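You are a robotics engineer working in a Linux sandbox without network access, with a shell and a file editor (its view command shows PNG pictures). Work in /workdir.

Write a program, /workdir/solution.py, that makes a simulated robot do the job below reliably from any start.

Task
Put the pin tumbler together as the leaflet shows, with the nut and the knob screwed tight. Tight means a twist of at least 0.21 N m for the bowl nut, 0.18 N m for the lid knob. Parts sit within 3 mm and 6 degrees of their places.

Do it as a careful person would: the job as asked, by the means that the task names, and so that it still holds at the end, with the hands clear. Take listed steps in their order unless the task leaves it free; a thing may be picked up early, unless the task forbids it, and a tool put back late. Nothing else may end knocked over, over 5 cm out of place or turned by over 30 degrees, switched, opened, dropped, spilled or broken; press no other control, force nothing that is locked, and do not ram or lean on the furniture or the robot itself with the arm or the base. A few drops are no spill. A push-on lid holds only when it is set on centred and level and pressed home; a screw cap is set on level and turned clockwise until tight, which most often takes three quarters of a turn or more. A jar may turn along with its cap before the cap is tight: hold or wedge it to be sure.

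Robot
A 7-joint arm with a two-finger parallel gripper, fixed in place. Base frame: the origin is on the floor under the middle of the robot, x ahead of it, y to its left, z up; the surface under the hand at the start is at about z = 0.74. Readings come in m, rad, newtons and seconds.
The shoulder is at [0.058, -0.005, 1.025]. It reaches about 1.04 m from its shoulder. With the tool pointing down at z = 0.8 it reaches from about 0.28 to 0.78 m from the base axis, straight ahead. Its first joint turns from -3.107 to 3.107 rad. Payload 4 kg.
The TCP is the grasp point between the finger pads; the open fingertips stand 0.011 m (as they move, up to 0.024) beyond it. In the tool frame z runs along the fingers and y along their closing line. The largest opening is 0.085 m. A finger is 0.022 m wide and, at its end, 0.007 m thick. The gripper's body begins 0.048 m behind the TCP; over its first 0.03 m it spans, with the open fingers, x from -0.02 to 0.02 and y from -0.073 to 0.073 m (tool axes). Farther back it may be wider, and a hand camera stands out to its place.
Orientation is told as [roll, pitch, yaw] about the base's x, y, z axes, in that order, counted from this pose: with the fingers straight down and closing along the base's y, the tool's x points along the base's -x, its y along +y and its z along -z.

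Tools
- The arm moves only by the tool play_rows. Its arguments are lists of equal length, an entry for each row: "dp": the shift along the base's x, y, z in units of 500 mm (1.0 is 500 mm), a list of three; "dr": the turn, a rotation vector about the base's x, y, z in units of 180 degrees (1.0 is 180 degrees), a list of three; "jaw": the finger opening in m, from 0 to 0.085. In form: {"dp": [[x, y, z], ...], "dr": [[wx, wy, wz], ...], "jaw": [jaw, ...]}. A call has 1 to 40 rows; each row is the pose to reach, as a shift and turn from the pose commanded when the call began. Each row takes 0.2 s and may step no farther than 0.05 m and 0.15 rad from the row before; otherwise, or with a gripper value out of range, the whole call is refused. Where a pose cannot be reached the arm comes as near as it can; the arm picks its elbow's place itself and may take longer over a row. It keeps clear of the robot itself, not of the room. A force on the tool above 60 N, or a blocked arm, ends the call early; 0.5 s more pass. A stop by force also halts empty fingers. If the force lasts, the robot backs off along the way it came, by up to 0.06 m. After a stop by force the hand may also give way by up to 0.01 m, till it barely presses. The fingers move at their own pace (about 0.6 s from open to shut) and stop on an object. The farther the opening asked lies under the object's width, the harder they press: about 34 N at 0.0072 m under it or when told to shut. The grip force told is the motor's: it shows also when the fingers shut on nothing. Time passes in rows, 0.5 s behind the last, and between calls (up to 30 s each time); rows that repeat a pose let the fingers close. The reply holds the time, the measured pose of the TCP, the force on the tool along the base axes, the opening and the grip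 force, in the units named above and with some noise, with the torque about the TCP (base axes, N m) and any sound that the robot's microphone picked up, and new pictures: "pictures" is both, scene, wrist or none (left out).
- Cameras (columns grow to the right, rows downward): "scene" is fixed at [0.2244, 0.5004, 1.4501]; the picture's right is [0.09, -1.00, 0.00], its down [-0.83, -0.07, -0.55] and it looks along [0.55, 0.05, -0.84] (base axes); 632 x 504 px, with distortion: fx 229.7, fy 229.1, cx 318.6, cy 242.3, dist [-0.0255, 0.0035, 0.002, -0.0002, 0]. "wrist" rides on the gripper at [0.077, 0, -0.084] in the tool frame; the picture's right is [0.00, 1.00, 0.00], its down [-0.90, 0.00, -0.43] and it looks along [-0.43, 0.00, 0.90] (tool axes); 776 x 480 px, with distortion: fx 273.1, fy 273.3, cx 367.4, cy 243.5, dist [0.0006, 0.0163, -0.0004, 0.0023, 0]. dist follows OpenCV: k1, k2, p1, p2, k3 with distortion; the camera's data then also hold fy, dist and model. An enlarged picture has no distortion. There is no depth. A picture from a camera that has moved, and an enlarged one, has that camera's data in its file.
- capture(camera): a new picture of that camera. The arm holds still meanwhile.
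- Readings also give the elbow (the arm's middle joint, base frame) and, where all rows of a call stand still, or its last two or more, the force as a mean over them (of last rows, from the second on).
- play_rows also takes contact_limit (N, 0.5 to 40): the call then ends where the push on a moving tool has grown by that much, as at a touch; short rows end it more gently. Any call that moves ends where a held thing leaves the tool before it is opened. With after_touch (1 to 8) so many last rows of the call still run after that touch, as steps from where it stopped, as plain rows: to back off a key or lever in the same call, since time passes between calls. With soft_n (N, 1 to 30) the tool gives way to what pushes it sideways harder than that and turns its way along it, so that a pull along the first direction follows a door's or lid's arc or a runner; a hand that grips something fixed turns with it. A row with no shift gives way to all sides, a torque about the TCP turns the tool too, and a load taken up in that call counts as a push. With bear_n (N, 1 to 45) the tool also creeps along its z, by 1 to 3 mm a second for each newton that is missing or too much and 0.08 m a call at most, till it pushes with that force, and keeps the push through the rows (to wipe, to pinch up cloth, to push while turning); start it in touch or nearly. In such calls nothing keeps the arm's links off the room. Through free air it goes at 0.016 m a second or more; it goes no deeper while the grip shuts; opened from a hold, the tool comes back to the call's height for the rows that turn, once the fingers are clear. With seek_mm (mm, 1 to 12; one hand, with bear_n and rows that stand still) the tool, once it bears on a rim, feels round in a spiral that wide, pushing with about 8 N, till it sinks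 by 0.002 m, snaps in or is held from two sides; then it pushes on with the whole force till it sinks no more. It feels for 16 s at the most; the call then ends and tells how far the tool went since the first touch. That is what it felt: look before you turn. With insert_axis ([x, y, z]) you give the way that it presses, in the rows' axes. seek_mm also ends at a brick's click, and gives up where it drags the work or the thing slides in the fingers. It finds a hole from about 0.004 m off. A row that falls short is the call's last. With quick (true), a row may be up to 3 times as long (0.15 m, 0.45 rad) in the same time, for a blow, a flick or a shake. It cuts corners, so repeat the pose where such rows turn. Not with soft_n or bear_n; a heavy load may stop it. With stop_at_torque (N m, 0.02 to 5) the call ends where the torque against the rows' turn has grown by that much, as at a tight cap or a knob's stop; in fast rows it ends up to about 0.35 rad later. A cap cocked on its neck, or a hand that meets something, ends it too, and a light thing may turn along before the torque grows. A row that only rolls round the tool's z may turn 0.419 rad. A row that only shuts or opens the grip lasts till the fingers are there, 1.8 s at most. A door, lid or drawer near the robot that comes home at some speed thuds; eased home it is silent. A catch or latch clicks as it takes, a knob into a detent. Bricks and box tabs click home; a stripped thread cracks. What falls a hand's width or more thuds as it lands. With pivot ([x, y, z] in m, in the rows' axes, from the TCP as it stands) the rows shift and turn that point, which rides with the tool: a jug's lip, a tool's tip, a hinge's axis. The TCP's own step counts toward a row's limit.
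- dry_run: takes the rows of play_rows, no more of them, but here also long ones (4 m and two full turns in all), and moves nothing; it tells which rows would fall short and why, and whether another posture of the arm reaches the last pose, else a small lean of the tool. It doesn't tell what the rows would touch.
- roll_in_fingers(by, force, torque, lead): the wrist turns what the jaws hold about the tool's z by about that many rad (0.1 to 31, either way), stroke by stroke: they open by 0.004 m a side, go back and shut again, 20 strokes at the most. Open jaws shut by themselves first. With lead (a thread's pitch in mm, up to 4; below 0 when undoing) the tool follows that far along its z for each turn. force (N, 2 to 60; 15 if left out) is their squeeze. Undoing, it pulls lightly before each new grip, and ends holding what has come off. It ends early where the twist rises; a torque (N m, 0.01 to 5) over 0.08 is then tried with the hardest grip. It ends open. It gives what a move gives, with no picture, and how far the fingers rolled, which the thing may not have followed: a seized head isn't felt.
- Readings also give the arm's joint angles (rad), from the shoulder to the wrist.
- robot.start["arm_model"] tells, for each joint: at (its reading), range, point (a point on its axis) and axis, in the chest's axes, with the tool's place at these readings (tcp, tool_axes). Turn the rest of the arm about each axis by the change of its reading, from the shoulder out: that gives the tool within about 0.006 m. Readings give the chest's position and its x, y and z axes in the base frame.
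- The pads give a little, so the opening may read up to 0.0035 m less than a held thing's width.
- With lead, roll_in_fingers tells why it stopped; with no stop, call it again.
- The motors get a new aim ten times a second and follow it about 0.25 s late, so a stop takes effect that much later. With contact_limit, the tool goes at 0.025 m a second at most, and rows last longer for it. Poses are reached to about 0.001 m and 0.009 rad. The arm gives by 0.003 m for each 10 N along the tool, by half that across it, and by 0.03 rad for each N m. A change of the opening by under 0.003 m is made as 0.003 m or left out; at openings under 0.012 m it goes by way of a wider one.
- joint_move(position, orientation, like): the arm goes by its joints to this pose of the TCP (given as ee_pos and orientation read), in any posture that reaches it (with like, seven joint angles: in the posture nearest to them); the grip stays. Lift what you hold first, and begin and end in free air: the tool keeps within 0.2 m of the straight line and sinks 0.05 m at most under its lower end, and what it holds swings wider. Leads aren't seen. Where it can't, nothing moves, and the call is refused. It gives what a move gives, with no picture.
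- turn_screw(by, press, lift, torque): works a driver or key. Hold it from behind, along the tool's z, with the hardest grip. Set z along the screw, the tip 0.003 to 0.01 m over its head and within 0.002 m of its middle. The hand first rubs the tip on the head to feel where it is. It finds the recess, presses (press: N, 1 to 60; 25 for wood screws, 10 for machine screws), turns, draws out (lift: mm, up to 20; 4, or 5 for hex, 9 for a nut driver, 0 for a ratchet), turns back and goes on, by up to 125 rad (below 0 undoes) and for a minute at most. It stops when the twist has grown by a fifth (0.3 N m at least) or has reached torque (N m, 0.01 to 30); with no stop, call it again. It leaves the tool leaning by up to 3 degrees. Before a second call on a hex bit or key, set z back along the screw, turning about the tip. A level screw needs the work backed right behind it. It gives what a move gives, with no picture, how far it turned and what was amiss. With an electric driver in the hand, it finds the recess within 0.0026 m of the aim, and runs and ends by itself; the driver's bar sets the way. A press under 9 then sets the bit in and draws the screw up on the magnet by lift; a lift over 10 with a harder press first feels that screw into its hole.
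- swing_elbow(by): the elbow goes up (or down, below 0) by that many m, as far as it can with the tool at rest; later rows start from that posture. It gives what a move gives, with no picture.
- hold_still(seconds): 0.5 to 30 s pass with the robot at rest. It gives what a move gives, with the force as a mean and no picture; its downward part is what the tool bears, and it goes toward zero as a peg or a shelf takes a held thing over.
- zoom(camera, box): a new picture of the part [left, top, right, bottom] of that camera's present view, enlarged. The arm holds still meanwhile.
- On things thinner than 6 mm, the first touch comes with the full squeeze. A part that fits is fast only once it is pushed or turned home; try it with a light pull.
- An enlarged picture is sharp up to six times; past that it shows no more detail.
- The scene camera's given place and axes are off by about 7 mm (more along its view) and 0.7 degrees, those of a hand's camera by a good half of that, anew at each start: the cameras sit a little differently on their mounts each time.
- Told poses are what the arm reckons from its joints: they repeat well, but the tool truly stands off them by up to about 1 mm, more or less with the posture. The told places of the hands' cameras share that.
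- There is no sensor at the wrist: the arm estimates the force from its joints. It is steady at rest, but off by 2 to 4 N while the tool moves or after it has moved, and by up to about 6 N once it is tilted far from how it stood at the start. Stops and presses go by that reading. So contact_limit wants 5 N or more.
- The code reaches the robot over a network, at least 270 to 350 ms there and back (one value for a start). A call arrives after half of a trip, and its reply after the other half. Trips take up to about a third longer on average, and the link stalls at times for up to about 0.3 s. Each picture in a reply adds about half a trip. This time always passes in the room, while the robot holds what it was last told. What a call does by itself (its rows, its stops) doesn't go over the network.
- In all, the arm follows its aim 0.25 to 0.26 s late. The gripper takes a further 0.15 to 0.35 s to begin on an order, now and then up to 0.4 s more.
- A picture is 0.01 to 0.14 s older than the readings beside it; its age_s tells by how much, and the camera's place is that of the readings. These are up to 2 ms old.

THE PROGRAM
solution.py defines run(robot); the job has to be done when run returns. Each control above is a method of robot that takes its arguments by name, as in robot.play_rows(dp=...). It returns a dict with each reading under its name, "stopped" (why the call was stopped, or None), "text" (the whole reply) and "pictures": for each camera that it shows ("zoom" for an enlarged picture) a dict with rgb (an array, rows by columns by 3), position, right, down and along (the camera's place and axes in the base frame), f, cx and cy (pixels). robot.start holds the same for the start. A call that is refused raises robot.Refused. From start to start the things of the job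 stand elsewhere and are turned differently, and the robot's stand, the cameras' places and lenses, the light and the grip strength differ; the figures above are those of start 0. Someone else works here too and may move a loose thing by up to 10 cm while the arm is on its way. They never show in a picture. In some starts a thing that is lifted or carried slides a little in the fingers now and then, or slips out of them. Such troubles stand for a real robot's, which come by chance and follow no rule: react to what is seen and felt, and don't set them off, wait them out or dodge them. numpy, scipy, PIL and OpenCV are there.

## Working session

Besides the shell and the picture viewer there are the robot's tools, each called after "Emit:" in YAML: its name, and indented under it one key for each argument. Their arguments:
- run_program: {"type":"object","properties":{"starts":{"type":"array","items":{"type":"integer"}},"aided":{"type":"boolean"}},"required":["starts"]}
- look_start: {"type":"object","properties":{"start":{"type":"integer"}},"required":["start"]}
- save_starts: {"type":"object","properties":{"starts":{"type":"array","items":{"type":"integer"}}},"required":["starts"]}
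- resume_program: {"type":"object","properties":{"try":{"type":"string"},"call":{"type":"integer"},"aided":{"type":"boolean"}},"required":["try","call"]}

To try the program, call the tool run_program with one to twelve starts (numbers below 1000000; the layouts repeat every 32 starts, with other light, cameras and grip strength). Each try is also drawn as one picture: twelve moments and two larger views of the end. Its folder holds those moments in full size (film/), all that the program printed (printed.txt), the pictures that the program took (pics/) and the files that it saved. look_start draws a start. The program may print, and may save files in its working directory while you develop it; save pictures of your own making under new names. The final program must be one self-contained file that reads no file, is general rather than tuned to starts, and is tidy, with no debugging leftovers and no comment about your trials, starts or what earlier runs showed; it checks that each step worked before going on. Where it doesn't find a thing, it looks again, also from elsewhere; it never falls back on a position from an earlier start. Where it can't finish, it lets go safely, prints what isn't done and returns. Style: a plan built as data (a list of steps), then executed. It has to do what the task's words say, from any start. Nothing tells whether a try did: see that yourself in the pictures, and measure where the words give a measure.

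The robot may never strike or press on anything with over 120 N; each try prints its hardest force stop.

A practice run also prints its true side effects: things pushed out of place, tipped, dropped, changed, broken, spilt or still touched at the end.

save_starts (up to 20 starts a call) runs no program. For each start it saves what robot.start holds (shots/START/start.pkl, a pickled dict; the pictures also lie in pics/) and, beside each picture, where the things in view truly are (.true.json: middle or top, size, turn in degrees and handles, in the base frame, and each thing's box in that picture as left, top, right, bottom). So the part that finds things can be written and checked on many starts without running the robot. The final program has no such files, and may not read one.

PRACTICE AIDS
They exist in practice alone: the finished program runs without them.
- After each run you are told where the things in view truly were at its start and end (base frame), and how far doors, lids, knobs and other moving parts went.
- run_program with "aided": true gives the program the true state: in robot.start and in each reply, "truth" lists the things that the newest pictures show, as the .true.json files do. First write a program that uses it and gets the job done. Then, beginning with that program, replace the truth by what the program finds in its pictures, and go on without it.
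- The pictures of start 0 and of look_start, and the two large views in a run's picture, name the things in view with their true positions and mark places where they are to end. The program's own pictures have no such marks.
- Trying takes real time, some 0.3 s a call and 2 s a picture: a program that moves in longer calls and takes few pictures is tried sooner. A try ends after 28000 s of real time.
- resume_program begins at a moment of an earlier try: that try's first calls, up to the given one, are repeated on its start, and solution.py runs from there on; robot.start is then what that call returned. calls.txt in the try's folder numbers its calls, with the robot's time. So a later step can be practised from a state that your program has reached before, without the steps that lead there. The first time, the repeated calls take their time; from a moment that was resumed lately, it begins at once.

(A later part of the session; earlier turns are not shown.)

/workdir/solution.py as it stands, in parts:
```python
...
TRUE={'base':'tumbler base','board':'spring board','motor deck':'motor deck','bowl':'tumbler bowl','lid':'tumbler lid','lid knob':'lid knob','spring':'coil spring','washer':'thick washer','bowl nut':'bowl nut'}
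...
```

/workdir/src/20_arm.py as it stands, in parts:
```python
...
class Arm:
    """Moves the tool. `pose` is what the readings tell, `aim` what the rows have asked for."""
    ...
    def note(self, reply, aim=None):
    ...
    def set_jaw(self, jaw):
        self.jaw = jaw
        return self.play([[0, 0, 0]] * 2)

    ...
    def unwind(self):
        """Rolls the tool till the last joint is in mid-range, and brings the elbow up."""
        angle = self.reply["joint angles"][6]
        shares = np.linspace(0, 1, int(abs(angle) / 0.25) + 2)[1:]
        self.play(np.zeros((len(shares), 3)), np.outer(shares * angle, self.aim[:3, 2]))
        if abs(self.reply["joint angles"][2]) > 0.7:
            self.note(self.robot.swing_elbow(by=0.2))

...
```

```bash
cd /workdir && awk '/STEP tighten nut/{f=1} /STEP put lid/{f=0} f' runs/026_start169/log.txt | cut -c1-260; for r in 022 023 024 025 026; do for f in runs/${r}_*/log.txt; do echo -n "$(awk '/STEP tighten nut/{f=1} /STEP put lid/{f=0} f' $f | grep rolled | sed 's/.*rolled: \([-0-9.]*\).*strokes: [0-9]*\(.*\)/\1\2/; s/ | stopped.*rose.*/S/; s/ | stopped.*hard.*/H/' | tr '\n' ' ') || "; awk '/STEP tighten lid/{f=1} f' $f | grep rolled | sed 's/.*rolled: \([-0-9.]*\).*strokes: [0-9]*\(.*\)/\1\2/; s/ | stopped.*rose.*/S/; s/ | stopped.*hard.*/H/' | tr '\n' ' '; echo " ${f:5:12}"; done; done
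```

```text
 305.3 STEP tighten nut
 307.4    arm [579.4 410.2 995.6] lean 0 tw 0.0 F [-0.2, -0.9, 0.1] Tz 0.09 op 48.0 q [-0.4  0.3  1.7 -0.1] miss [-0.4 -0.2 -0.6] 0.0 
 308.4    arm [579.2 410.3 996.1] lean 0 tw 0.0 F [0.3, -0.4, 0.1] Tz 0.13 op 48.0 q [-0.4  0.3  1.7 -0.1] miss [-0.3  0.  -0.1] 0.2 
 310.1    arm [579.9 409.9 953.1] lean 0 tw 0.0 F [-1.6, -1.0, 0.3] Tz -0.03 op 48.0 q [-0.4  0.3  1.6 -0.1] miss [ 0.4 -0.4 -0.3] 0.2 
 311.9    arm [579.3 410.7 932.1] lean 0 tw 0.0 F [-0.6, -1.9, 0.6] Tz 0.12 op 48.0 q [-0.4  0.3  1.5 -0.1] miss [-0.2  0.4 -0.3] 0.2 
 375.8    arm [580.1 410.7 928.5] lean 0 tw -2.8 F [0.2, -1.0, -0.4] Tz -0.15 op 47.2 q [ 0.3 -0.3  1.5 -2.7]  fingers rolled: 15.359 | strokes: 6
 377.0    arm [580.1 410.7 928.5] lean 0 tw -2.8 F [0.2, -0.9, -0.4] Tz -0.14 op 47.2 q [ 0.3 -0.3  1.5 -2.7] miss [0. 0. 0.] 0.0 
 380.3    arm [580.5 410.6 928. ] lean 1 tw -0.1 F [-0.6, -0.8, -0.2] Tz -0.07 op 47.2 q [-0.8  0.6  1.6 -0.3] miss [ 0.4 -0.1 -0.5] 0.3 
 382.6    arm [580.4 410.9 928.2] lean 1 tw -0.1 F [-1.0, -2.8, -1.5] Tz 0.00 op 47.2 q [-0.7  0.6  1.6 -0.3]  out of reach, approached as far as the arm can: row 1
 382.6  measure #69 bowl nut q 0.90 [580.2 410.6 904.6] yaw 23 tilt 0.0 off [0.6 0.3 1.3] TRUE [580 410] foot 904 yaw -137 tilt 0
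 385.2    arm [579.6 409.7 929.7] lean 0 tw 0.0 F [-0.5, -0.6, -1.5] Tz -0.11 op 47.2 q [-0.7  0.6  1.6 -0.2] miss [ 0.1 -0.6  0.2] 0.1 
 449.2    arm [580.8 410.5 926.1] lean 0 tw -2.6 F [-1.0, -0.5, 0.9] Tz -0.04 op 47.6 q [ 0.3 -0.2  1.5 -2.5]  fingers rolled: 15.184 | strokes: 6
 450.4    arm [580.7 410.5 926. ] lean 0 tw -2.6 F [-1.1, -0.5, 1.0] Tz -0.04 op 47.6 q [ 0.3 -0.2  1.5 -2.5] miss [-0.1  0.  -0.1] 0.0 
 453.7    arm [580.6 410.2 925.6] lean 0 tw -0.1 F [-0.5, 0.2, 0.4] Tz 0.09 op 47.6 q [-0.6  0.5  1.5 -0.3] miss [-0.2 -0.3 -0.5] 0.2 
 453.7  measure #70 bowl nut q 0.91 [580.4 410.5 901.1] yaw 23 tilt 0.0 off [0.9 0.2 0.4] TRUE [580 410] foot 901 yaw 74 tilt 0
 456.2    arm [579.6 410.8 925.7] lean 0 tw -0.0 F [0.5, -0.7, -0.7] Tz 0.05 op 47.6 q [-0.6  0.5  1.5 -0.2] miss [ 0.1  0.5 -0.3] 0.4 
 519.0    arm [580.8 409.8 923.6] lean 0 tw -1.6 F [-1.7, -0.8, -0.6] Tz -0.13 op 47.6 q [ 0.1 -0.1  1.5 -1.6]  fingers rolled: 11.065 | strokes: 6
 520.2    arm [580.8 409.8 923.5] lean 0 tw -1.6 F [-1.6, -0.9, -0.6] Tz -0.13 op 47.6 q [ 0.1 -0.1  1.5 -1.6] miss [ 0.   0.  -0.1] 0.0 
 522.6    arm [581.  410.  923.6] lean 0 tw -0.0 F [-0.3, -2.1, -1.2] Tz -0.03 op 47.6 q [-0.4  0.3  1.5 -0.2] miss [0.2 0.2 0. ] 0.2 
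 522.6  measure #71 bowl nut q 0.85 [580.5 411.4 899.8] yaw 23 tilt 0.0 off [0.9 1.1 1.1] TRUE [580 410] foot 899 yaw 14 tilt 0
 524.8    arm [579.2 410.9 924.4] lean 0 tw -0.0 F [-0.3, -1.8, -0.5] Tz -0.13 op 47.6 q [-0.4  0.3  1.5 -0.1] miss [-0.3  0.6 -0.3] 0.3 
 584.8    arm [579.5 411.  923.1] lean 0 tw -1.1 F [-0.6, 0.2, -0.3] Tz -0.08 op 48.0 q [ 0.  -0.   1.5 -1. ]  fingers rolled: 7.33 | strokes: 7
 586.0    arm [579.5 411.  923.1] lean 0 tw -1.1 F [-0.5, 0.2, -0.3] Tz -0.10 op 48.0 q [ 0.  -0.   1.5 -1. ] miss [0. 0. 0.] 0.0 
 587.8    arm [579.7 410.1 922.2] lean 0 tw -0.0 F [-0.3, -0.8, 0.4] Tz -0.08 op 48.0 q [-0.1  0.1  1.5 -0.1] miss [ 0.2 -0.9 -0.9] 0.4 
 587.8  measure #72 bowl nut q 0.90 [580.6 411.4 899.7] yaw 23 tilt 0.0 off [1.1 1.1 2.4] TRUE [580 410] foot 899 yaw 11 tilt 0
 589.8    arm [579.5 410.5 924.8] lean 0 tw -0.0 F [-0.6, -1.2, -0.4] Tz -0.13 op 48.0 q [-0.1  0.1  1.5 -0. ] miss [-0.   0.2  0.2] 0.3 
 634.3    arm [579.8 411.7 925.9] lean 0 tw -2.4 F [-1.2, 0.5, -0.8] Tz -0.05 op 47.2 q [ 0.3 -0.2  1.5 -2.3]  fingers rolled: 5.533 | strokes: 5 | stopped: the twist at the wrist rose to the torque asked for
 635.5    arm [579.8 411.8 925.9] lean 0 tw -2.4 F [-1.2, 0.5, -0.7] Tz -0.06 op 47.2 q [ 0.3 -0.2  1.5 -2.3] miss [0.  0.1 0. ] 0.0 
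 638.5    arm [579.4 412.1 925.7] lean 0 tw -0.1 F [-0.8, -0.8, -0.7] Tz 0.05 op 47.2 q [-0.5  0.4  1.5 -0.2] miss [-0.4  0.4 -0.2] 0.6 
 638.5  measure #73 bowl nut q 0.87 [580.5 411.3 900.1] yaw 23 tilt 0.0 off [ 0.9  1.  -0.8] TRUE [580 410] foot 899 yaw 10 tilt 0
 640.9    arm [579.8 410.6 925.2] lean 0 tw -0.0 F [0.0, -0.9, -1.0] Tz 0.08 op 47.2 q [-0.5  0.4  1.5 -0.2] miss [0.3 0.3 0.3] 0.3 
 651.4    arm [579.8 410.7 924.8] lean 0 tw -2.5 F [0.4, -1.3, -1.5] Tz -0.11 op 47.6 q [ 0.2 -0.1  1.5 -2.4]  fingers rolled: 2.496 | strokes: 2
 652.6    arm [579.8 410.7 924.8] lean 0 tw -2.5 F [0.5, -1.3, -1.5] Tz -0.13 op 47.6 q [ 0.2 -0.1  1.5 -2.4] miss [0. 0. 0.] 0.1 
 655.7    arm [580.1 410.5 924.6] lean 0 tw -0.1 F [0.2, -1.8, -1.7] Tz -0.12 op 47.6 q [-0.7  0.6  1.5 -0.3] miss [ 0.3 -0.2 -0.2] 0.3 
 655.7  measure #74 bowl nut q 0.89 [580.4 411.5 899.6] yaw 23 tilt 0.0 off [ 0.9  1.2 -0.1] TRUE [580 410] foot 899 yaw 9 tilt 0
 657.9    arm [579.5 409.8 924.3] lean 0 tw 0.0 F [-0.7, -0.4, -1.0] Tz -0.10 op 47.6 q [-0.7  0.6  1.5 -0.2] miss [-0.  -0.5 -0.2] 0.2 
 671.0    arm [578.5 410.2 924.5] lean 0 tw -0.3 F [0.2, -0.6, -0.5] Tz -0.01 op 48.4 q [-0.6  0.5  1.5 -0.5]  fingers rolled: 0.035 | strokes: 2 | stopped: the twist at the wrist rose to the torque asked for
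 672.2    arm [578.5 410.2 924.5] lean 0 tw -0.3 F [0.3, -0.6, -0.6] Tz -0.01 op 48.4 q [-0.6  0.5  1.5 -0.5] miss [0. 0. 0.] 0.0 
 673.5    arm [578.7 409.7 924.4] lean 0 tw 0.2 F [-0.1, -0.5, -0.8] Tz 0.04 op 48.4 q [-0.7  0.6  1.6 -0. ] miss [ 0.2 -0.5 -0.1] 0.2 
 675.8    arm [578.2 410.  924.4] lean 0 tw 0.2 F [-1.0, -2.0, -0.8] Tz 0.06 op 48.4 q [-0.1  0.1  1.5  0.2]  out of reach, approached as far as the arm can: row 1
 675.8  measure #75 bowl nut q 0.87 [580.5 411.5 899.8] yaw 23 tilt 0.0 off [1.  1.2 0.3] TRUE [580 410] foot 899 yaw 9 tilt 0
15.359 15.359 7.226S 0.192S  || 15.533 8.901 1.204S 0.035S  022_start64/
15.359 15.533 7.261S 0.035S  || 15.533 9.704 0.209S 0.035S  022_start65/
15.882 15.882 6.475S 0.209S  || 15.708 9.983S 0.017S  022_start66/
15.882 15.882 6.475S 0.681S  || 15.708 9.879S 0.035S  022_start67/
15.359 15.359 7.226S 0.192S  || 15.533 9.826S 0.035S  022_start68/
15.533 15.533 7.051S 0.367S  || 15.533 8.465 1.588S 0.035S  022_start69/
15.359 15.359 7.871S 2.496 0.681S  || 15.359 10.297S 0.192S  022_start70/
15.359 15.533 7.261S 0.035S  || 15.533 9.582 0.489S 0.035S  022_start71/
15.359 15.533 7.069H 2.496 0.559S  || 15.359 10.036S 0.035S  022_start72/
15.359 15.359 7.051S 1.658S  || 15.359 10.315 0.035S 0.035S  022_start73/
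15.882 15.882 10.612H 2.496 0.681S  || 15.708 9.564S 0.035S  022_start74/
15.882 15.882 6.475S 0.192S  || 15.708 10.001S 0.227S  022_start75/
15.359 15.359 7.418S 0.192S  || 15.533 8.43 1.71S 0.035S  023_start100
15.533 15.533 11.327 3.281S 0.035S  || 15.359 10.263S 0.209S  023_start101
15.359 15.533 6.615S 0.192S  || 15.359 10.036S 0.035S  023_start102
15.359 15.533 6.789S 0.297S  || 15.533 9.896S 0.035S  023_start103
15.359 15.184 7.505S 0.035S  || 15.359 10.036S 0.035S  023_start76/
15.359 15.359 7.994S 0.035S  || 15.359 8.727 1.606S 0.035S  023_start77/
15.359 15.533 7.261S 0.209S  || 15.533 9.896S 0.035S  023_start78/
15.882 15.882 7.487S 0.192S  || 15.708 10.193S 0.035S  023_start79/
15.359 15.533 6.789S 0.035S  || 15.533 9.861S 0.035S  023_start96/
15.359 15.533 6.789S 0.297S  || 15.533 9.931S 0.192S  023_start97/
15.882 15.882 5.986S 0.209S  || 15.708 9.739S 0.14S  023_start98/
 ||  023_start99/
15.359 15.533 6.789S 0.192S  || 15.533 9.809S 0.035S  024_start103
15.359 15.184 8.587S 0.681S  || 15.359 8.465 1.606S 0.035S  024_start104
15.359 15.359 7.33S 0.035S  || 15.359 10.245S 0.035S  024_start105
15.882 15.882 6.946S 0.681S  || 15.708 9.983S 0.14S  024_start106
15.882 15.882 6.946S 0.192S  || 15.708 8.954 0.716S 0.035S  024_start107
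15.359 15.184 7.976S 0.035S  || 15.359 10.018S 0.035S  024_start108
15.359 15.533 9.669S 1.92S  || 15.359 10.036S 0.314S  024_start109
15.359 15.533 7.278S 0.035S  || 15.533 10.105S 0.035S  024_start110
15.882 15.882 10.612S 2.496 0.681S  || 15.708 9.634S 0.209S  024_start111
15.359 15.359 7.226S 0.681S  || 15.533 9.896S 0.14S  024_start128
15.708 15.533 6.772S 0.297S  || 15.533 7.627 2.374S 0.035S  024_start129
15.882 15.882 12.741 3.316S 0.838S  || 15.708 9.547 0.192S 0.035S  024_start99/
15.882 15.882 7.034S 0.681S  || 15.708 9.652S 0.192S  025_start130
15.882 15.882 5.986S 0.017S  || 15.708 9.652S 0.035S  025_start131
15.359 15.359 7.226S 0.192S  || 15.533 9.931S 0.035S  025_start132
15.533 15.533 8.744 6.877 0.297S 0.297S  || 15.533 10.053S 0.035S  025_start133
15.359 15.184 9.128S 1.641S  || 15.359 10.193S 0.035S  025_start134
15.359 15.533 6.789S 0.035S  || 15.533 9.931S 0.209S  025_start135
15.359 15.359 8.692S 0.681S  || 15.359 10.21S 0.035S  025_start136
15.359 15.533 7.54S 0.035S  || 15.359 10.193S 0.035S  025_start137
15.882 15.882 6.475S 0.192S  || 15.708 10.105S 0.035S  025_start138
15.882 15.882 6.266S 0.192S  || 15.708 9.652S 0.192S  025_start139
15.359 15.184 11.153 3.456S 0.681S  || 15.359 10.036S 0.035S  025_start140
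15.359 15.184 7.505S 0.035S  || 15.359 10.036S 0.035S  025_start141
15.359 15.533 6.789S 0.192S  || 15.533 9.931S 0.035S  026_start142
15.882 15.882 6.946S 0.192S  || 15.708 10.158S 0.14S  026_start143
15.359 15.533 6.789S 0.035S  || 15.533 9.913S 0.035S  026_start160
15.359 15.533 6.789S 0.192S  || 15.533 9.931S 0.035S  026_start161
15.882 15.882 9.39 7.051 0.733S 0.035S  || 15.708 9.652S 0.192S  026_start162
15.882 15.882 6.842S 0.192S  || 15.708 9.774S 0.035S  026_start163
15.359 15.359 7.522S 0.035S  || 15.533 9.879S 0.035S  026_start164
15.533 15.533 7.051S 0.192S  || 15.533 9.931S 0.035S  026_start165
15.359 15.184 7.976S 0.192S  || 15.359 10.036S 0.035S  026_start166
15.359 15.533 6.789S 0.297S  || 15.533 9.931S 0.035S  026_start167
15.359 15.359 7.33S 0.192S  || 15.359 10.018S 0.035S  026_start168
15.359 15.184 11.065 7.33 5.533S 2.496 0.035S  || 15.359 10.018S 0.035S  026_start169
```

```bash
cd /workdir && cat src/*.py > solution.py && cp solution.py dev/final_a.py && python - <<'E'
import ast,re,collections
s=open('solution.py').read(); t=ast.parse(s)
defs=set()
for n in ast.walk(t):
    if isinstance(n,(ast.FunctionDef,ast.ClassDef)): defs.add(n.name)
    elif isinstance(n,ast.Name) and isinstance(n.ctx,ast.Store): defs.add(n.id)
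    elif isinstance(n,ast.Attribute) and isinstance(n.ctx,ast.Store): defs.add(n.attr)
    elif isinstance(n,ast.alias): defs.add(n.asname or n.name)
    elif isinstance(n,ast.arg): defs.add(n.arg)
used={n.id for n in ast.walk(t) if isinstance(n,ast.Name) and isinstance(n.ctx,ast.Load)}|{n.attr for n in ast.walk(t) if isinstance(n,ast.Attribute) and isinstance(n.ctx,ast.Load)}
print('unused',sorted(defs-used))
print('long',[i for i,l in enumerate(s.split('\n'),1) if len(l)>100],'lines',s.count('\n'))
print([l for l in s.split('\n') if re.search(r'truth|open\(|pickle|print\(|debug|trial|start \d',l)])
E
python -c "import solution"; rm -rf __pycache__; md5sum solution.py
```

```text
unused ['_', '__add__', '__getitem__', '__init__', 'run']
long [] lines 1519
['            print(f"{slip} over its place")', '            print(f"{title(step)}: {trouble}")', '            print("Not done:", ", ".join(map(title, PLAN[number:-1])))', '    print("The pin tumbler is put together.")']
b1d06ab4d4778b3c1f1ac067a365933a  solution.py
```

Emit:
run_program:
  starts: [16,17,18,19,20,21]

```text
start 16: the program ran to its end; ended at 905 s after 271 calls; force stops 0; side effects: none; picture: runs/027_start16/film.png
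truly, at the start (base frame, m): coil spring middle [0.555, 0.225, 0.767], turned -49.0 degrees; coil spring middle [0.581, 0.195, 0.767], turned -49.0 degrees; coil spring middle [0.607, 0.165, 0.767], turned -49.0 degrees; coil spring middle [0.633, 0.135, 0.767], turned -49.0 degrees; motor deck middle [0.375, 0.367, 0.815], turned -82.0 degrees; tumbler bowl middle [0.494, 0.598, 0.782], turned -130.0 degrees; thick washer middle [0.662, 0.1, 0.756], turned -49.0 degrees; tumbler lid middle [0.826, 0.23, 0.751], turned -126.0 degrees; bowl nut middle [0.705, 0.051, 0.753], turned -49.0 degrees; lid knob middle [0.927, 0.119, 0.75], turned 111.0 degrees; spring board middle [0.636, 0.131, 0.749], turned -49.0 degrees
truly, at the end (base frame, m): coil spring middle [0.591, 0.339, 0.809], turned 28.0 degrees; coil spring middle [0.651, 0.28, 0.809], turned 29.0 degrees; motor deck middle [0.65, 0.339, 0.875], turned -134.0 degrees; tumbler bowl middle [0.651, 0.339, 0.874], turned -147.0 degrees; thick washer middle [0.651, 0.34, 0.896], turned 14.0 degrees; tumbler lid middle [0.651, 0.339, 0.921], turned -110.0 degrees; bowl nut middle [0.65, 0.339, 0.904], turned 0.0 degrees; lid knob middle [0.65, 0.339, 0.942], turned 90.0 degrees; spring board middle [0.636, 0.131, 0.749], turned -49.0 degrees; tumbler base middle [0.651, 0.339, 0.771], turned -45.0 degrees
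The pin tumbler is put together.

start 17: the program ran to its end; ended at 763 s after 251 calls; force stops 0; side effects: none; picture: runs/027_start17/film.png
truly, at the start (base frame, m): coil spring middle [0.622, 0.196, 0.767], turned -60.0 degrees; coil spring middle [0.642, 0.161, 0.767], turned -60.0 degrees; coil spring middle [0.662, 0.126, 0.767], turned -60.0 degrees; coil spring middle [0.682, 0.091, 0.767], turned -60.0 degrees; motor deck middle [0.301, 0.48, 0.815], turned 140.0 degrees; tumbler bowl middle [0.435, 0.612, 0.782], turned -44.0 degrees; thick washer middle [0.704, 0.052, 0.756], turned -60.0 degrees; tumbler lid middle [0.768, 0.266, 0.751], turned -48.0 degrees; bowl nut middle [0.736, -0.004, 0.753], turned -60.0 degrees; lid knob middle [0.921, 0.143, 0.75], turned -80.0 degrees; tumbler base middle [0.58, 0.41, 0.771], turned -45.0 degrees
truly, at the end (base frame, m): coil spring middle [0.579, 0.351, 0.809], turned 35.0 degrees; motor deck middle [0.58, 0.41, 0.875], turned 135.0 degrees; tumbler bowl middle [0.58, 0.41, 0.874], turned -61.0 degrees; thick washer middle [0.58, 0.41, 0.896], turned 16.0 degrees; tumbler lid middle [0.58, 0.411, 0.921], turned -35.0 degrees; bowl nut middle [0.58, 0.41, 0.904], turned 7.0 degrees; lid knob middle [0.58, 0.41, 0.942], turned -101.0 degrees; spring board middle [0.684, 0.087, 0.749], turned -60.0 degrees; tumbler base middle [0.58, 0.41, 0.771], turned -45.0 degrees
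The pin tumbler is put together.

start 18: the program ran to its end; ended at 876 s after 275 calls; force stops 0; side effects: none; picture: runs/027_start18/film.png
truly, at the start (base frame, m): coil spring middle [0.462, 0.332, 0.767], turned -56.0 degrees; coil spring middle [0.484, 0.299, 0.767], turned -56.0 degrees; coil spring middle [0.506, 0.265, 0.767], turned -56.0 degrees; coil spring middle [0.529, 0.232, 0.767], turned -56.0 degrees; motor deck middle [0.21, 0.593, 0.815], turned -123.0 degrees; tumbler bowl middle [0.411, 0.728, 0.782], turned -132.0 degrees; thick washer middle [0.553, 0.195, 0.756], turned -56.0 degrees; tumbler lid middle [0.689, 0.32, 0.751], turned -45.0 degrees; bowl nut middle [0.589, 0.14, 0.753], turned -56.0 degrees; lid knob middle [0.763, 0.162, 0.75], turned 84.0 degrees; tumbler base middle [0.509, 0.481, 0.771], turned -45.0 degrees; spring board middle [0.531, 0.228, 0.749], turned -56.0 degrees
truly, at the end (base frame, m): coil spring middle [0.568, 0.48, 0.809], turned -134.0 degrees; coil spring middle [0.449, 0.482, 0.809], turned 49.0 degrees; coil spring middle [0.508, 0.422, 0.809], turned -136.0 degrees; motor deck middle [0.509, 0.481, 0.875], turned -136.0 degrees; tumbler bowl middle [0.509, 0.481, 0.874], turned -106.0 degrees; thick washer middle [0.509, 0.481, 0.896], turned 32.0 degrees; tumbler lid middle [0.509, 0.481, 0.921], turned -23.0 degrees; bowl nut middle [0.509, 0.481, 0.904], turned 24.0 degrees; lid knob middle [0.509, 0.481, 0.942], turned 74.0 degrees; spring board middle [0.531, 0.228, 0.749], turned -56.0 degrees
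The pin tumbler is put together.

start 19: the program ran to its end; ended at 725 s after 255 calls; force stops 0; side effects: none; picture: runs/027_start19/film.png
truly, at the start (base frame, m): coil spring middle [0.327, 0.247, 0.767], turned -36.0 degrees; coil spring middle [0.359, 0.223, 0.767], turned -36.0 degrees; coil spring middle [0.392, 0.2, 0.767], turned -36.0 degrees; coil spring middle [0.424, 0.176, 0.767], turned -36.0 degrees; motor deck middle [0.131, 0.478, 0.815], turned -105.0 degrees; tumbler bowl middle [0.283, 0.69, 0.782], turned -73.0 degrees; thick washer middle [0.461, 0.15, 0.756], turned -36.0 degrees; tumbler lid middle [0.596, 0.291, 0.751], turned -44.0 degrees; bowl nut middle [0.513, 0.112, 0.753], turned -36.0 degrees; lid knob middle [0.624, 0.114, 0.75], turned -23.0 degrees; spring board middle [0.428, 0.173, 0.749], turned -36.0 degrees; tumbler base middle [0.438, 0.41, 0.771], turned -45.0 degrees
truly, at the end (base frame, m): coil spring middle [0.498, 0.411, 0.809], turned 45.0 degrees; coil spring middle [0.439, 0.351, 0.809], turned 45.0 degrees; motor deck middle [0.438, 0.41, 0.875], turned -134.0 degrees; tumbler bowl middle [0.438, 0.41, 0.874], turned -100.0 degrees; thick washer middle [0.439, 0.411, 0.896], turned 31.0 degrees; tumbler lid middle [0.439, 0.411, 0.921], turned -25.0 degrees; bowl nut middle [0.438, 0.41, 0.904], turned 24.0 degrees; lid knob middle [0.438, 0.41, 0.942], turned -34.0 degrees; spring board middle [0.428, 0.173, 0.749], turned -36.0 degrees; tumbler base middle [0.438, 0.41, 0.771], turned -45.0 degrees
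The pin tumbler is put together.

start 20: the program ran to its end; ended at 817 s after 287 calls; force stops 0; side effects: none; picture: runs/027_start20/film.png
truly, at the start (base frame, m): coil spring middle [0.555, 0.169, 0.767], turned -42.0 degrees; coil spring middle [0.585, 0.142, 0.767], turned -42.0 degrees; coil spring middle [0.614, 0.115, 0.767], turned -42.0 degrees; coil spring middle [0.644, 0.089, 0.767], turned -42.0 degrees; motor deck middle [0.308, 0.477, 0.815], turned 114.0 degrees; tumbler bowl middle [0.433, 0.646, 0.782], turned -54.0 degrees; thick washer middle [0.678, 0.059, 0.756], turned -42.0 degrees; tumbler lid middle [0.783, 0.261, 0.751], turned -115.0 degrees; bowl nut middle [0.726, 0.016, 0.753], turned -42.0 degrees; lid knob middle [0.833, 0.089, 0.75], turned -152.0 degrees; tumbler base middle [0.58, 0.41, 0.771], turned -45.0 degrees; spring board middle [0.648, 0.085, 0.749], turned -42.0 degrees
truly, at the end (base frame, m): coil spring middle [0.52, 0.41, 0.809], turned 44.0 degrees; coil spring middle [0.58, 0.351, 0.809], turned 46.0 degrees; motor deck middle [0.58, 0.41, 0.875], turned 46.0 degrees; tumbler bowl middle [0.58, 0.41, 0.874], turned -60.0 degrees; thick washer middle [0.58, 0.41, 0.896], turned 20.0 degrees; tumbler lid middle [0.581, 0.411, 0.921], turned -97.0 degrees; bowl nut middle [0.58, 0.41, 0.904], turned 11.0 degrees; lid knob middle [0.58, 0.41, 0.942], turned -168.0 degrees; spring board middle [0.648, 0.086, 0.749], turned -42.0 degrees; tumbler base middle [0.58, 0.41, 0.771], turned -45.0 degrees
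put spring 4: the spring has slipped out of the fingers
The pin tumbler is put together.

start 21: the program ran to its end; ended at 770 s after 263 calls; force stops 0; side effects: none; picture: runs/027_start21/film.png
truly, at the start (base frame, m): coil spring middle [0.458, 0.291, 0.767], turned -49.0 degrees; coil spring middle [0.484, 0.261, 0.767], turned -49.0 degrees; coil spring middle [0.511, 0.231, 0.767], turned -49.0 degrees; coil spring middle [0.537, 0.201, 0.767], turned -49.0 degrees; motor deck middle [0.242, 0.516, 0.815], turned -149.0 degrees; tumbler bowl middle [0.384, 0.727, 0.782], turned -17.0 degrees; thick washer middle [0.567, 0.167, 0.756], turned -49.0 degrees; tumbler lid middle [0.683, 0.348, 0.751], turned 55.0 degrees; bowl nut middle [0.609, 0.119, 0.753], turned -49.0 degrees; lid knob middle [0.835, 0.243, 0.75], turned 32.0 degrees
truly, at the end (base frame, m): coil spring middle [0.569, 0.481, 0.809], turned 45.0 degrees; coil spring middle [0.509, 0.422, 0.809], turned 43.0 degrees; motor deck middle [0.509, 0.481, 0.875], turned -134.0 degrees; tumbler bowl middle [0.509, 0.481, 0.874], turned 28.0 degrees; thick washer middle [0.509, 0.481, 0.896], turned 35.0 degrees; tumbler lid middle [0.51, 0.481, 0.921], turned 75.0 degrees; bowl nut middle [0.509, 0.481, 0.904], turned 21.0 degrees; lid knob middle [0.509, 0.481, 0.942], turned 19.0 degrees; spring board middle [0.54, 0.198, 0.749], turned -49.0 degrees
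The pin tumbler is put together.
```

View /workdir/runs/027_start16/film.png

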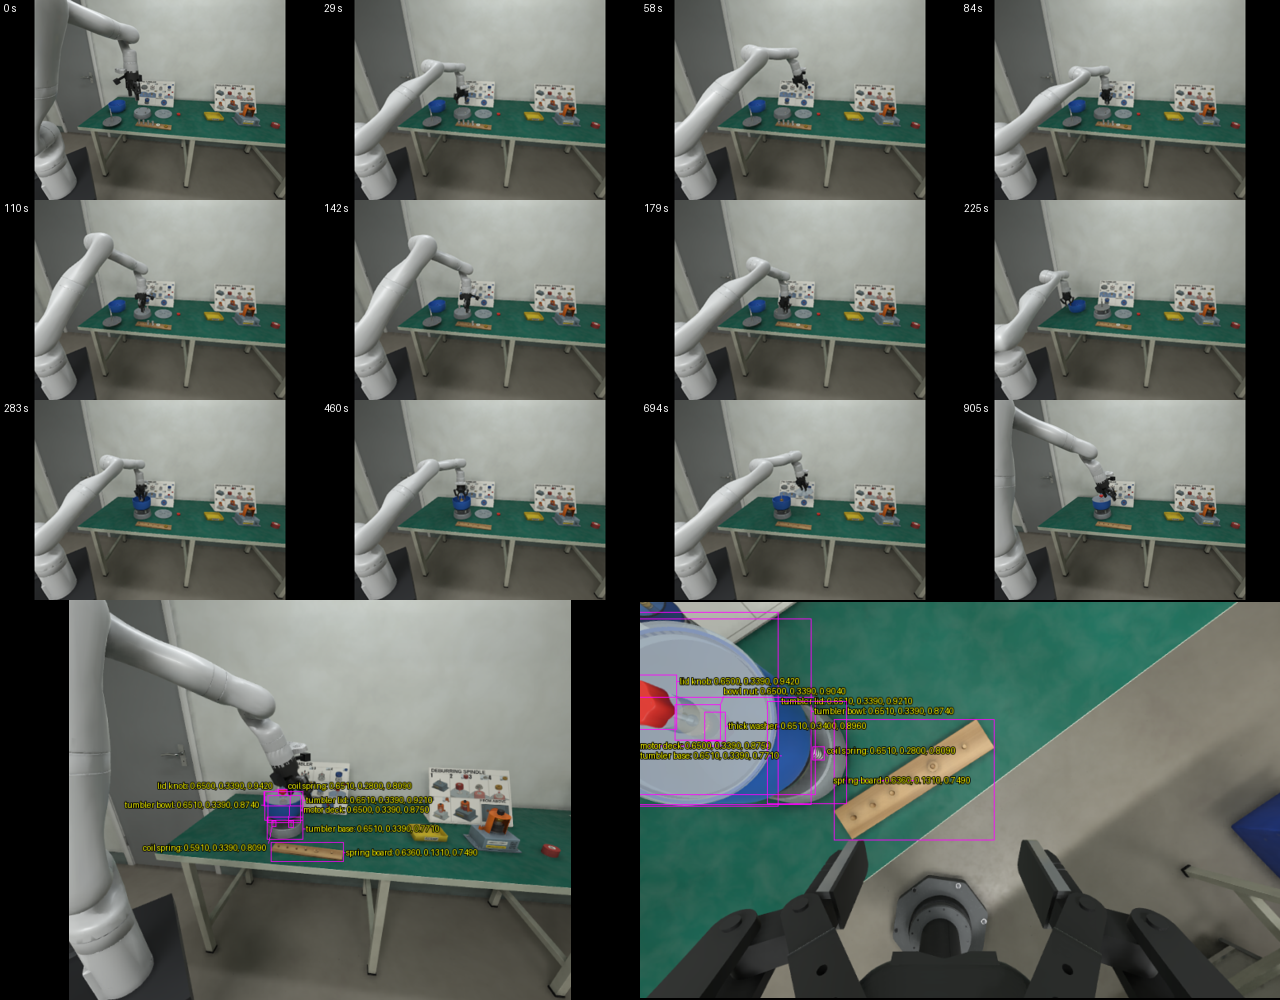

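```bash
cd /workdir && ls runs/027_start16 runs/027_start16/film; for s in 16 17 18 19 20 21; do echo -n "$s: "; grep -c roll_in runs/027_start$s/calls.txt; done; grep roll_in runs/027_start16/calls.txt runs/027_start18/calls.txt; cat runs/027_start16/printed.txt
```

```text
runs/027_start16:
calls.txt
film
film.png
pics
printed.txt
solution.py

runs/027_start16/film:
00_0s.png
01_29s.png
02_58s.png
03_84s.png
04_110s.png
05_142s.png
06_179s.png
07_225s.png
08_283s.png
09_460s.png
10_694s.png
11_905s.png
16: 9
17: 7
18: 10
19: 7
20: 7
21: 7
runs/027_start16/calls.txt:185 388.9 s roll_in_fingers
runs/027_start16/calls.txt:190 459.9 s roll_in_fingers
runs/027_start16/calls.txt:195 542.1 s roll_in_fingers
runs/027_start16/calls.txt:200 613.6 s roll_in_fingers
runs/027_start16/calls.txt:205 658.7 s roll_in_fingers
runs/027_start16/calls.txt:210 676.5 s roll_in_fingers
runs/027_start16/calls.txt:256 815.2 s roll_in_fingers
runs/027_start16/calls.txt:261 880.1 s roll_in_fingers
runs/027_start16/calls.txt:266 897.0 s roll_in_fingers
runs/027_start18/calls.txt:184 394.7 s roll_in_fingers
runs/027_start18/calls.txt:189 466.1 s roll_in_fingers
runs/027_start18/calls.txt:194 518.6 s roll_in_fingers
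runs/027_start18/calls.txt:199 542.8 s roll_in_fingers
runs/027_start18/calls.txt:204 568.5 s roll_in_fingers
runs/027_start18/calls.txt:209 612.2 s roll_in_fingers
runs/027_start18/calls.txt:215 644.5 s roll_in_fingers
runs/027_start18/calls.txt:260 784.6 s roll_in_fingers
runs/027_start18/calls.txt:265 848.8 s roll_in_fingers
runs/027_start18/calls.txt:270 866.8 s roll_in_fingers
The pin tumbler is put together.
```

```bash
cd /workdir && sed -n 214,222p runs/027_start18/calls.txt; sed -n 269,276p runs/027_start18/calls.txt; grep -A4 roll_in runs/027_start19/calls.txt | tail -42 | tr '\n' ';'
cat > dev/probe.py <<'E'


def run(robot):
    def yaw(r): return np.degrees(r['orientation'][2])
    def step(d, jaw, pic=False):
        r = robot.play_rows(dp=[[0, 0, 0]] * 4, dr=[[0, 0, d / 180]] * 4, jaw=[jaw] * 4, **({'pictures': 'wrist'} if pic else {}))
        t = {x['name']: x['yaw'] for x in r.get('truth', [])} if pic else {}
        return r, t
    name = 'lid knob' if robot.start['ee_pos'][2] > .945 else 'bowl nut'
    wide = robot.start['opening']
    base = []
    for i in range(8):
        r, t = step(-1.0, wide); base.append(r['torque'][2])
    print(name, 'free turning Tz', base)
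    zero = np.mean(base[3:])
    for i in range(2): r, t = step(0, 0.0, i == 1)
    y0, n0, b0 = yaw(r), t.get(name), t.get('motor deck')
    print('gripped', r['opening'], r['grip_force'], 'Tz %.2f' % (r['torque'][2] - zero), 'part yaw', n0)
    for i in range(14):
        r, t = step(-1.0, 0.0, True)
        print('hand %.1f' % (yaw(r) - y0), 'twist %.2f' % (r['torque'][2] - zero), 'part', t.get(name), 'deck', t.get('motor deck'), 'bowl', t.get('tumbler bowl'))
        if abs(r['torque'][2] - zero) > .7: break
    step(0, wide)
E
cat src/10_head.py dev/probe.py > solution.py
```

```text
214 620.4 s play_rows
215 644.5 s roll_in_fingers
216 645.8 s play_rows
217 647.8 s play_rows
218 649.9 s swing_elbow
219 650.2 s zoom
220 652.4 s play_rows
221 655.2 s play_rows
222 657.6 s play_rows
269 854.2 s play_rows
270 866.8 s roll_in_fingers
271 868.0 s play_rows
272 870.0 s play_rows
273 870.4 s zoom
274 872.6 s play_rows
275 876.0 s play_rows
177 367.5 s roll_in_fingers;178 368.7 s play_rows;179 372.2 s play_rows;180 372.5 s zoom;181 375.8 s play_rows;182 440.6 s roll_in_fingers;183 441.8 s play_rows;184 445.4 s play_rows;185 445.6 s zoom;186 449.1 s play_rows;187 481.2 s roll_in_fingers;188 482.4 s play_rows;189 485.1 s play_rows;190 485.4 s zoom;191 487.9 s play_rows;192 500.3 s roll_in_fingers;193 501.4 s play_rows;194 502.6 s play_rows;195 502.9 s zoom;196 505.1 s play_rows;--;240 635.5 s roll_in_fingers;241 636.7 s play_rows;242 640.1 s play_rows;243 640.5 s zoom;244 643.9 s play_rows;245 699.4 s roll_in_fingers;246 700.6 s play_rows;247 702.0 s play_rows;248 702.3 s zoom;249 704.6 s play_rows;250 716.8 s roll_in_fingers;251 718.0 s play_rows;252 719.1 s play_rows;253 719.5 s zoom;254 721.6 s play_rows;
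```

Emit:
resume_program:
  try: "027_start18"
  call: 219
  aided: true

```text
start 18: the program ran to its end; ended at 695 s after 25 calls; force stops 0; side effects: none; picture: runs/028_start18/film.png
truly, at the start (base frame, m): coil spring middle [0.462, 0.332, 0.767], turned -56.0 degrees; coil spring middle [0.484, 0.299, 0.767], turned -56.0 degrees; coil spring middle [0.506, 0.265, 0.767], turned -56.0 degrees; coil spring middle [0.529, 0.232, 0.767], turned -56.0 degrees; motor deck middle [0.21, 0.593, 0.815], turned -123.0 degrees; tumbler bowl middle [0.411, 0.728, 0.782], turned -132.0 degrees; thick washer middle [0.553, 0.195, 0.756], turned -56.0 degrees; tumbler lid middle [0.689, 0.32, 0.751], turned -45.0 degrees; bowl nut middle [0.589, 0.14, 0.753], turned -56.0 degrees; lid knob middle [0.763, 0.162, 0.75], turned 84.0 degrees; tumbler base middle [0.509, 0.481, 0.771], turned -45.0 degrees; spring board middle [0.531, 0.228, 0.749], turned -56.0 degrees
truly, at the end (base frame, m): coil spring middle [0.449, 0.482, 0.809], turned 49.0 degrees; coil spring middle [0.508, 0.422, 0.809], turned -136.0 degrees; motor deck middle [0.509, 0.481, 0.875], turned -136.0 degrees; tumbler bowl middle [0.509, 0.481, 0.874], turned -106.0 degrees; thick washer middle [0.509, 0.481, 0.896], turned 31.0 degrees; tumbler lid middle [0.689, 0.32, 0.751], turned -45.0 degrees; bowl nut middle [0.509, 0.481, 0.904], turned 22.0 degrees; lid knob middle [0.763, 0.162, 0.75], turned 84.0 degrees; tumbler base middle [0.509, 0.481, 0.771], turned -45.0 degrees; spring board middle [0.531, 0.228, 0.749], turned -56.0 degrees; leaflet middle [0.734, 0.718, 0.873], turned -46.0 degrees
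bowl nut free turning Tz [-0.09, -0.05, -0.03, 0.01, 0.08, -0.09, -0.02, 0.03]
gripped 0.0308 22.0 Tz 0.09 part yaw 24.0
hand -0.7 twist 0.26 part 24.0 deck -136.0 bowl -107.0
hand -1.8 twist 0.16 part 23.0 deck -136.0 bowl -107.0
hand -2.8 twist 0.14 part 23.0 deck -136.0 bowl -107.0
hand -3.7 twist 0.08 part 23.0 deck -136.0 bowl -107.0
hand -4.9 twist 0.08 part 23.0 deck -136.0 bowl -107.0
hand -5.6 twist 0.06 part 22.0 deck -136.0 bowl -107.0
hand -6.8 twist 0.03 part 22.0 deck -136.0 bowl -107.0
hand -7.5 twist 0.07 part 22.0 deck -136.0 bowl -107.0
hand -8.8 twist 0.12 part 22.0 deck -136.0 bowl -107.0
hand -9.8 twist 0.13 part 22.0 deck -136.0 bowl -107.0
hand -10.8 twist 0.11 part 22.0 deck -136.0 bowl -107.0
hand -11.7 twist 0.09 part 22.0 deck -136.0 bowl -107.0
hand -13.1 twist 0.23 part 22.0 deck -136.0 bowl -107.0
hand -13.9 twist 0.29 part 22.0 deck -136.0 bowl -107.0
```

Emit:
resume_program:
  try: "027_start18"
  call: 273
  aided: true

```text
start 18: the program ran to its end; ended at 915 s after 25 calls; force stops 0; side effects: none; picture: runs/029_start18/film.png
truly, at the start (base frame, m): coil spring middle [0.462, 0.332, 0.767], turned -56.0 degrees; coil spring middle [0.484, 0.299, 0.767], turned -56.0 degrees; coil spring middle [0.506, 0.265, 0.767], turned -56.0 degrees; coil spring middle [0.529, 0.232, 0.767], turned -56.0 degrees; motor deck middle [0.21, 0.593, 0.815], turned -123.0 degrees; tumbler bowl middle [0.411, 0.728, 0.782], turned -132.0 degrees; thick washer middle [0.553, 0.195, 0.756], turned -56.0 degrees; tumbler lid middle [0.689, 0.32, 0.751], turned -45.0 degrees; bowl nut middle [0.589, 0.14, 0.753], turned -56.0 degrees; lid knob middle [0.763, 0.162, 0.75], turned 84.0 degrees; tumbler base middle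 [0.509, 0.481, 0.771], turned -45.0 degrees; spring board middle [0.531, 0.228, 0.749], turned -56.0 degrees
truly, at the end (base frame, m): coil spring middle [0.449, 0.482, 0.809], turned 49.0 degrees; coil spring middle [0.508, 0.422, 0.809], turned -136.0 degrees; motor deck middle [0.509, 0.481, 0.875], turned -136.0 degrees; tumbler bowl middle [0.509, 0.481, 0.874], turned -107.0 degrees; thick washer middle [0.509, 0.481, 0.896], turned 32.0 degrees; tumbler lid middle [0.509, 0.481, 0.921], turned -23.0 degrees; bowl nut middle [0.509, 0.481, 0.904], turned 24.0 degrees; lid knob middle [0.509, 0.481, 0.942], turned 72.0 degrees; tumbler base middle [0.509, 0.481, 0.771], turned -45.0 degrees; spring board middle [0.531, 0.228, 0.749], turned -56.0 degrees; leaflet middle [0.734, 0.718, 0.873], turned -46.0 degrees
lid knob free turning Tz [-0.04, -0.02, 0.05, 0.05, 0.06, 0.08, 0.05, 0.05]
gripped 0.0361 21.8 Tz -0.02 part yaw 74.0
hand -0.6 twist 0.17 part 73.0 deck -136.0 bowl -107.0
hand -1.7 twist 0.10 part 73.0 deck -136.0 bowl -107.0
hand -2.4 twist 0.11 part 73.0 deck -136.0 bowl -107.0
hand -3.9 twist 0.10 part 73.0 deck -136.0 bowl -107.0
hand -4.6 twist 0.10 part 73.0 deck -136.0 bowl -107.0
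hand -5.7 twist 0.11 part 73.0 deck -136.0 bowl -107.0
hand -6.9 twist 0.13 part 73.0 deck -136.0 bowl -107.0
hand -7.6 twist 0.12 part 73.0 deck -136.0 bowl -107.0
hand -8.9 twist 0.01 part 72.0 deck -136.0 bowl -107.0
hand -9.7 twist -0.02 part 72.0 deck -136.0 bowl -107.0
hand -11.1 twist -0.15 part 73.0 deck -136.0 bowl -107.0
hand -12.0 twist -0.10 part 73.0 deck -136.0 bowl -107.0
hand -12.8 twist -0.10 part 72.0 deck -136.0 bowl -107.0
hand -13.5 twist -0.07 part 72.0 deck -136.0 bowl -107.0
```

Emit:
resume_program:
  try: "027_start19"
  call: 195
  aided: true

```text
start 19: the program ran to its end; ended at 546 s after 25 calls; force stops 0; side effects: none; picture: runs/030_start19/film.png
truly, at the start (base frame, m): coil spring middle [0.327, 0.247, 0.767], turned -36.0 degrees; coil spring middle [0.359, 0.223, 0.767], turned -36.0 degrees; coil spring middle [0.392, 0.2, 0.767], turned -36.0 degrees; coil spring middle [0.424, 0.176, 0.767], turned -36.0 degrees; motor deck middle [0.131, 0.478, 0.815], turned -105.0 degrees; tumbler bowl middle [0.283, 0.69, 0.782], turned -73.0 degrees; thick washer middle [0.461, 0.15, 0.756], turned -36.0 degrees; tumbler lid middle [0.596, 0.291, 0.751], turned -44.0 degrees; bowl nut middle [0.513, 0.112, 0.753], turned -36.0 degrees; lid knob middle [0.624, 0.114, 0.75], turned -23.0 degrees; spring board middle [0.428, 0.173, 0.749], turned -36.0 degrees; tumbler base middle [0.438, 0.41, 0.771], turned -45.0 degrees
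truly, at the end (base frame, m): motor deck middle [0.438, 0.41, 0.875], turned -136.0 degrees; tumbler bowl middle [0.438, 0.41, 0.874], turned -102.0 degrees; thick washer middle [0.439, 0.41, 0.896], turned 27.0 degrees; tumbler lid middle [0.596, 0.291, 0.751], turned -44.0 degrees; bowl nut middle [0.438, 0.41, 0.904], turned 20.0 degrees; lid knob middle [0.624, 0.114, 0.75], turned -23.0 degrees; tumbler base middle [0.438, 0.41, 0.771], turned -45.0 degrees; spring board middle [0.428, 0.173, 0.749], turned -36.0 degrees; leaflet middle [0.667, 0.629, 0.873], turned -45.0 degrees
bowl nut free turning Tz [0.02, 0.03, -0.05, -0.01, -0.01, -0.06, -0.02, 0.05]
gripped 0.0314 35.7 Tz 0.01 part yaw 22.0
hand -0.6 twist 0.20 part 22.0 deck -136.0 bowl -102.0
hand -1.6 twist 0.20 part 22.0 deck -136.0 bowl -102.0
hand -2.8 twist 0.23 part 22.0 deck -136.0 bowl -102.0
hand -3.8 twist 0.10 part 22.0 deck -136.0 bowl -102.0
hand -4.8 twist 0.00 part 22.0 deck -136.0 bowl -102.0
hand -5.8 twist 0.06 part 22.0 deck -136.0 bowl -102.0
hand -6.6 twist -0.01 part 22.0 deck -136.0 bowl -102.0
hand -7.3 twist 0.13 part 21.0 deck -136.0 bowl -102.0
hand -8.5 twist 0.21 part 21.0 deck -136.0 bowl -102.0
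hand -9.3 twist 0.27 part 21.0 deck -136.0 bowl -102.0
hand -10.4 twist 0.33 part 21.0 deck -136.0 bowl -102.0
hand -11.3 twist 0.37 part 20.0 deck -136.0 bowl -102.0
hand -12.2 twist 0.33 part 20.0 deck -136.0 bowl -102.0
hand -13.1 twist 0.30 part 19.0 deck -136.0 bowl -102.0
```

Emit:
resume_program:
  try: "027_start19"
  call: 253
  aided: true

```text
start 19: the program ran to its end; ended at 763 s after 25 calls; force stops 0; side effects: none; picture: runs/031_start19/film.png
truly, at the start (base frame, m): coil spring middle [0.327, 0.247, 0.767], turned -36.0 degrees; coil spring middle [0.359, 0.223, 0.767], turned -36.0 degrees; coil spring middle [0.392, 0.2, 0.767], turned -36.0 degrees; coil spring middle [0.424, 0.176, 0.767], turned -36.0 degrees; motor deck middle [0.131, 0.478, 0.815], turned -105.0 degrees; tumbler bowl middle [0.283, 0.69, 0.782], turned -73.0 degrees; thick washer middle [0.461, 0.15, 0.756], turned -36.0 degrees; tumbler lid middle [0.596, 0.291, 0.751], turned -44.0 degrees; bowl nut middle [0.513, 0.112, 0.753], turned -36.0 degrees; lid knob middle [0.624, 0.114, 0.75], turned -23.0 degrees; spring board middle [0.428, 0.173, 0.749], turned -36.0 degrees; tumbler base middle [0.438, 0.41, 0.771], turned -45.0 degrees
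truly, at the end (base frame, m): motor deck middle [0.438, 0.41, 0.875], turned -136.0 degrees; tumbler bowl middle [0.438, 0.41, 0.874], turned -102.0 degrees; thick washer middle [0.439, 0.41, 0.896], turned 28.0 degrees; tumbler lid middle [0.439, 0.411, 0.921], turned -28.0 degrees; bowl nut middle [0.438, 0.41, 0.904], turned 22.0 degrees; lid knob middle [0.438, 0.41, 0.942], turned -40.0 degrees; tumbler base middle [0.438, 0.41, 0.771], turned -45.0 degrees; spring board middle [0.428, 0.173, 0.749], turned -36.0 degrees; leaflet middle [0.667, 0.629, 0.873], turned -45.0 degrees
lid knob free turning Tz [-0.03, -0.06, 0.0, -0.08, 0.01, 0.0, 0.04, 0.05]
gripped 0.0356 35.6 Tz -0.01 part yaw -34.0
hand -0.3 twist 0.25 part -34.0 deck -134.0 bowl -100.0
hand -1.5 twist 0.24 part -35.0 deck -135.0 bowl -100.0
hand -2.5 twist 0.24 part -36.0 deck -135.0 bowl -101.0
hand -3.9 twist 0.06 part -36.0 deck -136.0 bowl -102.0
hand -4.9 twist -0.00 part -36.0 deck -136.0 bowl -102.0
hand -5.6 twist 0.13 part -36.0 deck -136.0 bowl -102.0
hand -6.2 twist 0.20 part -37.0 deck -136.0 bowl -102.0
hand -7.4 twist 0.38 part -37.0 deck -136.0 bowl -102.0
hand -8.1 twist 0.35 part -37.0 deck -136.0 bowl -102.0
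hand -9.1 twist 0.36 part -38.0 deck -136.0 bowl -102.0
hand -9.9 twist 0.46 part -38.0 deck -136.0 bowl -102.0
hand -11.1 twist 0.49 part -39.0 deck -136.0 bowl -102.0
hand -11.9 twist 0.52 part -39.0 deck -137.0 bowl -102.0
hand -13.2 twist 0.55 part -40.0 deck -137.0 bowl -102.0
```

```bash
cd /workdir && cat > dev/past.py <<'E'
import re,glob,sys
for name,key,put,tight,nxt in (('nut','bowl nut','STEP put nut','STEP tighten nut','STEP put lid'),('knob','lid knob','STEP put lid knob','STEP tighten lid knob','STEP stand clear')):
    out=[]
    for f in sorted(sum((glob.glob('runs/%s_*/log.txt'%r) for r in sys.argv[1:]),[])):
        s=open(f).read()
        if tight not in s: continue
        a=s[s.index(put):s.index(tight)]; b=s[s.index(tight):]; b=b[:b.index(nxt)]
        Y=lambda t:[int(x) for x in re.findall(r'measure #\d+ '+key+r' q.*TRUE.* yaw ([-\d]+)',t)]
        y0=Y(a)[-1]; ys=Y(b)
        st=re.findall(r'rolled: ([-\d.]+) \| strokes: \d+( \| stopped)?',b)
        rel=[(y0-y+180)%360-180 for y in ys]
        out.append((rel[-1],' '.join('%d%s'%(r,'S' if k else '') for r,(_,k) in list(zip(rel,st))[(2 if name=='nut' else 1):]),f[5:-8]))
    print(name,sorted(o[0] for o in out))
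    for o in sorted(out)[:8]+sorted(out)[-3:]: print('  ',o)
E
python dev/past.py 022 023 024 025 026
cat > dev/probe.py <<'E'


def run(robot):
    knob = robot.start['ee_pos'][2] > .945
    name, lead = ('lid knob', 1.0) if knob else ('bowl nut', 1.5)
    arm = Arm(robot); arm.jaw = 0.052 if knob else 0.048
    def seen():
        t = {x['name']: x for x in robot.capture(camera='wrist')['truth']}
        return [(t[n]['yaw'], t[n]['centre'][2]) for n in (name, 'motor deck') if n in t]
    print(name, 'before', seen())
    for torque in (.05, .05, .1, .15, .2, .25, .3, .4, .5, .6, .8):
        r = arm.note(robot.roll_in_fingers(by=12.0 if torque == .05 else 2.0, force=20, torque=torque, lead=lead))
        tail = r['text'][r['text'].index('fingers rolled'):].replace('\n', ' | ')[:110]
        arm.set_jaw(arm.jaw); arm.unwind()
        print(torque, seen(), tail)
E
cat src/10_head.py src/20_arm.py dev/probe.py > solution.py
```

```text
nut [9, 10, 10, 10, 10, 10, 10, 10, 10, 10, 10, 10, 10, 10, 11, 11, 11, 11, 11, 11, 11, 11, 11, 11, 11, 11, 11, 11, 12, 12, 12, 12, 12, 12, 12, 12, 12, 12, 12, 12, 12, 13, 13, 13, 13, 13, 13, 13, 13, 13, 14, 14, 14, 14, 15, 15, 15, 15, 16]
   (9, '7S 9 9S', '022_start70')
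   (10, '10S 10S', '022_start66')
   (10, '10S 10S', '023_start77')
   (10, '10S 10S', '023_start79')
   (10, '10S 10S', '024_start104')
   (10, '10S 10S', '024_start110')
   (10, '10S 10S', '025_start130')
   (10, '10S 10S', '025_start132')
   (15, '14S 15S', '023_start103')
   (15, '15S 15S', '026_start167')
   (16, '16S 16S', '022_start69')
knob [37, 37, 37, 38, 38, 38, 39, 39, 39, 40, 40, 40, 40, 40, 41, 41, 41, 41, 41, 41, 42, 42, 42, 43, 43, 43, 43, 43, 44, 44, 44, 44, 44, 45, 45, 46, 46, 46, 46, 47, 47, 47, 47, 47, 47, 47, 47, 48, 48, 48, 50, 51, 51, 51, 54, 55, 55, 56, 63]
   (37, '33S 37S', '026_start163')
   (37, '34S 37S', '022_start74')
   (37, '37S 37S', '024_start128')
   (38, '-3 35S 35S', '022_start71')
   (38, '37S 38S', '024_start111')
   (38, '40S 38S', '026_start167')
   (39, '38S 39S', '026_start143')
   (39, '39S 39S', '023_start101')
   (55, '45S 55S', '024_start103')
   (56, '44S 56S', '023_start103')
   (63, '57S 63S', '025_start138')
```

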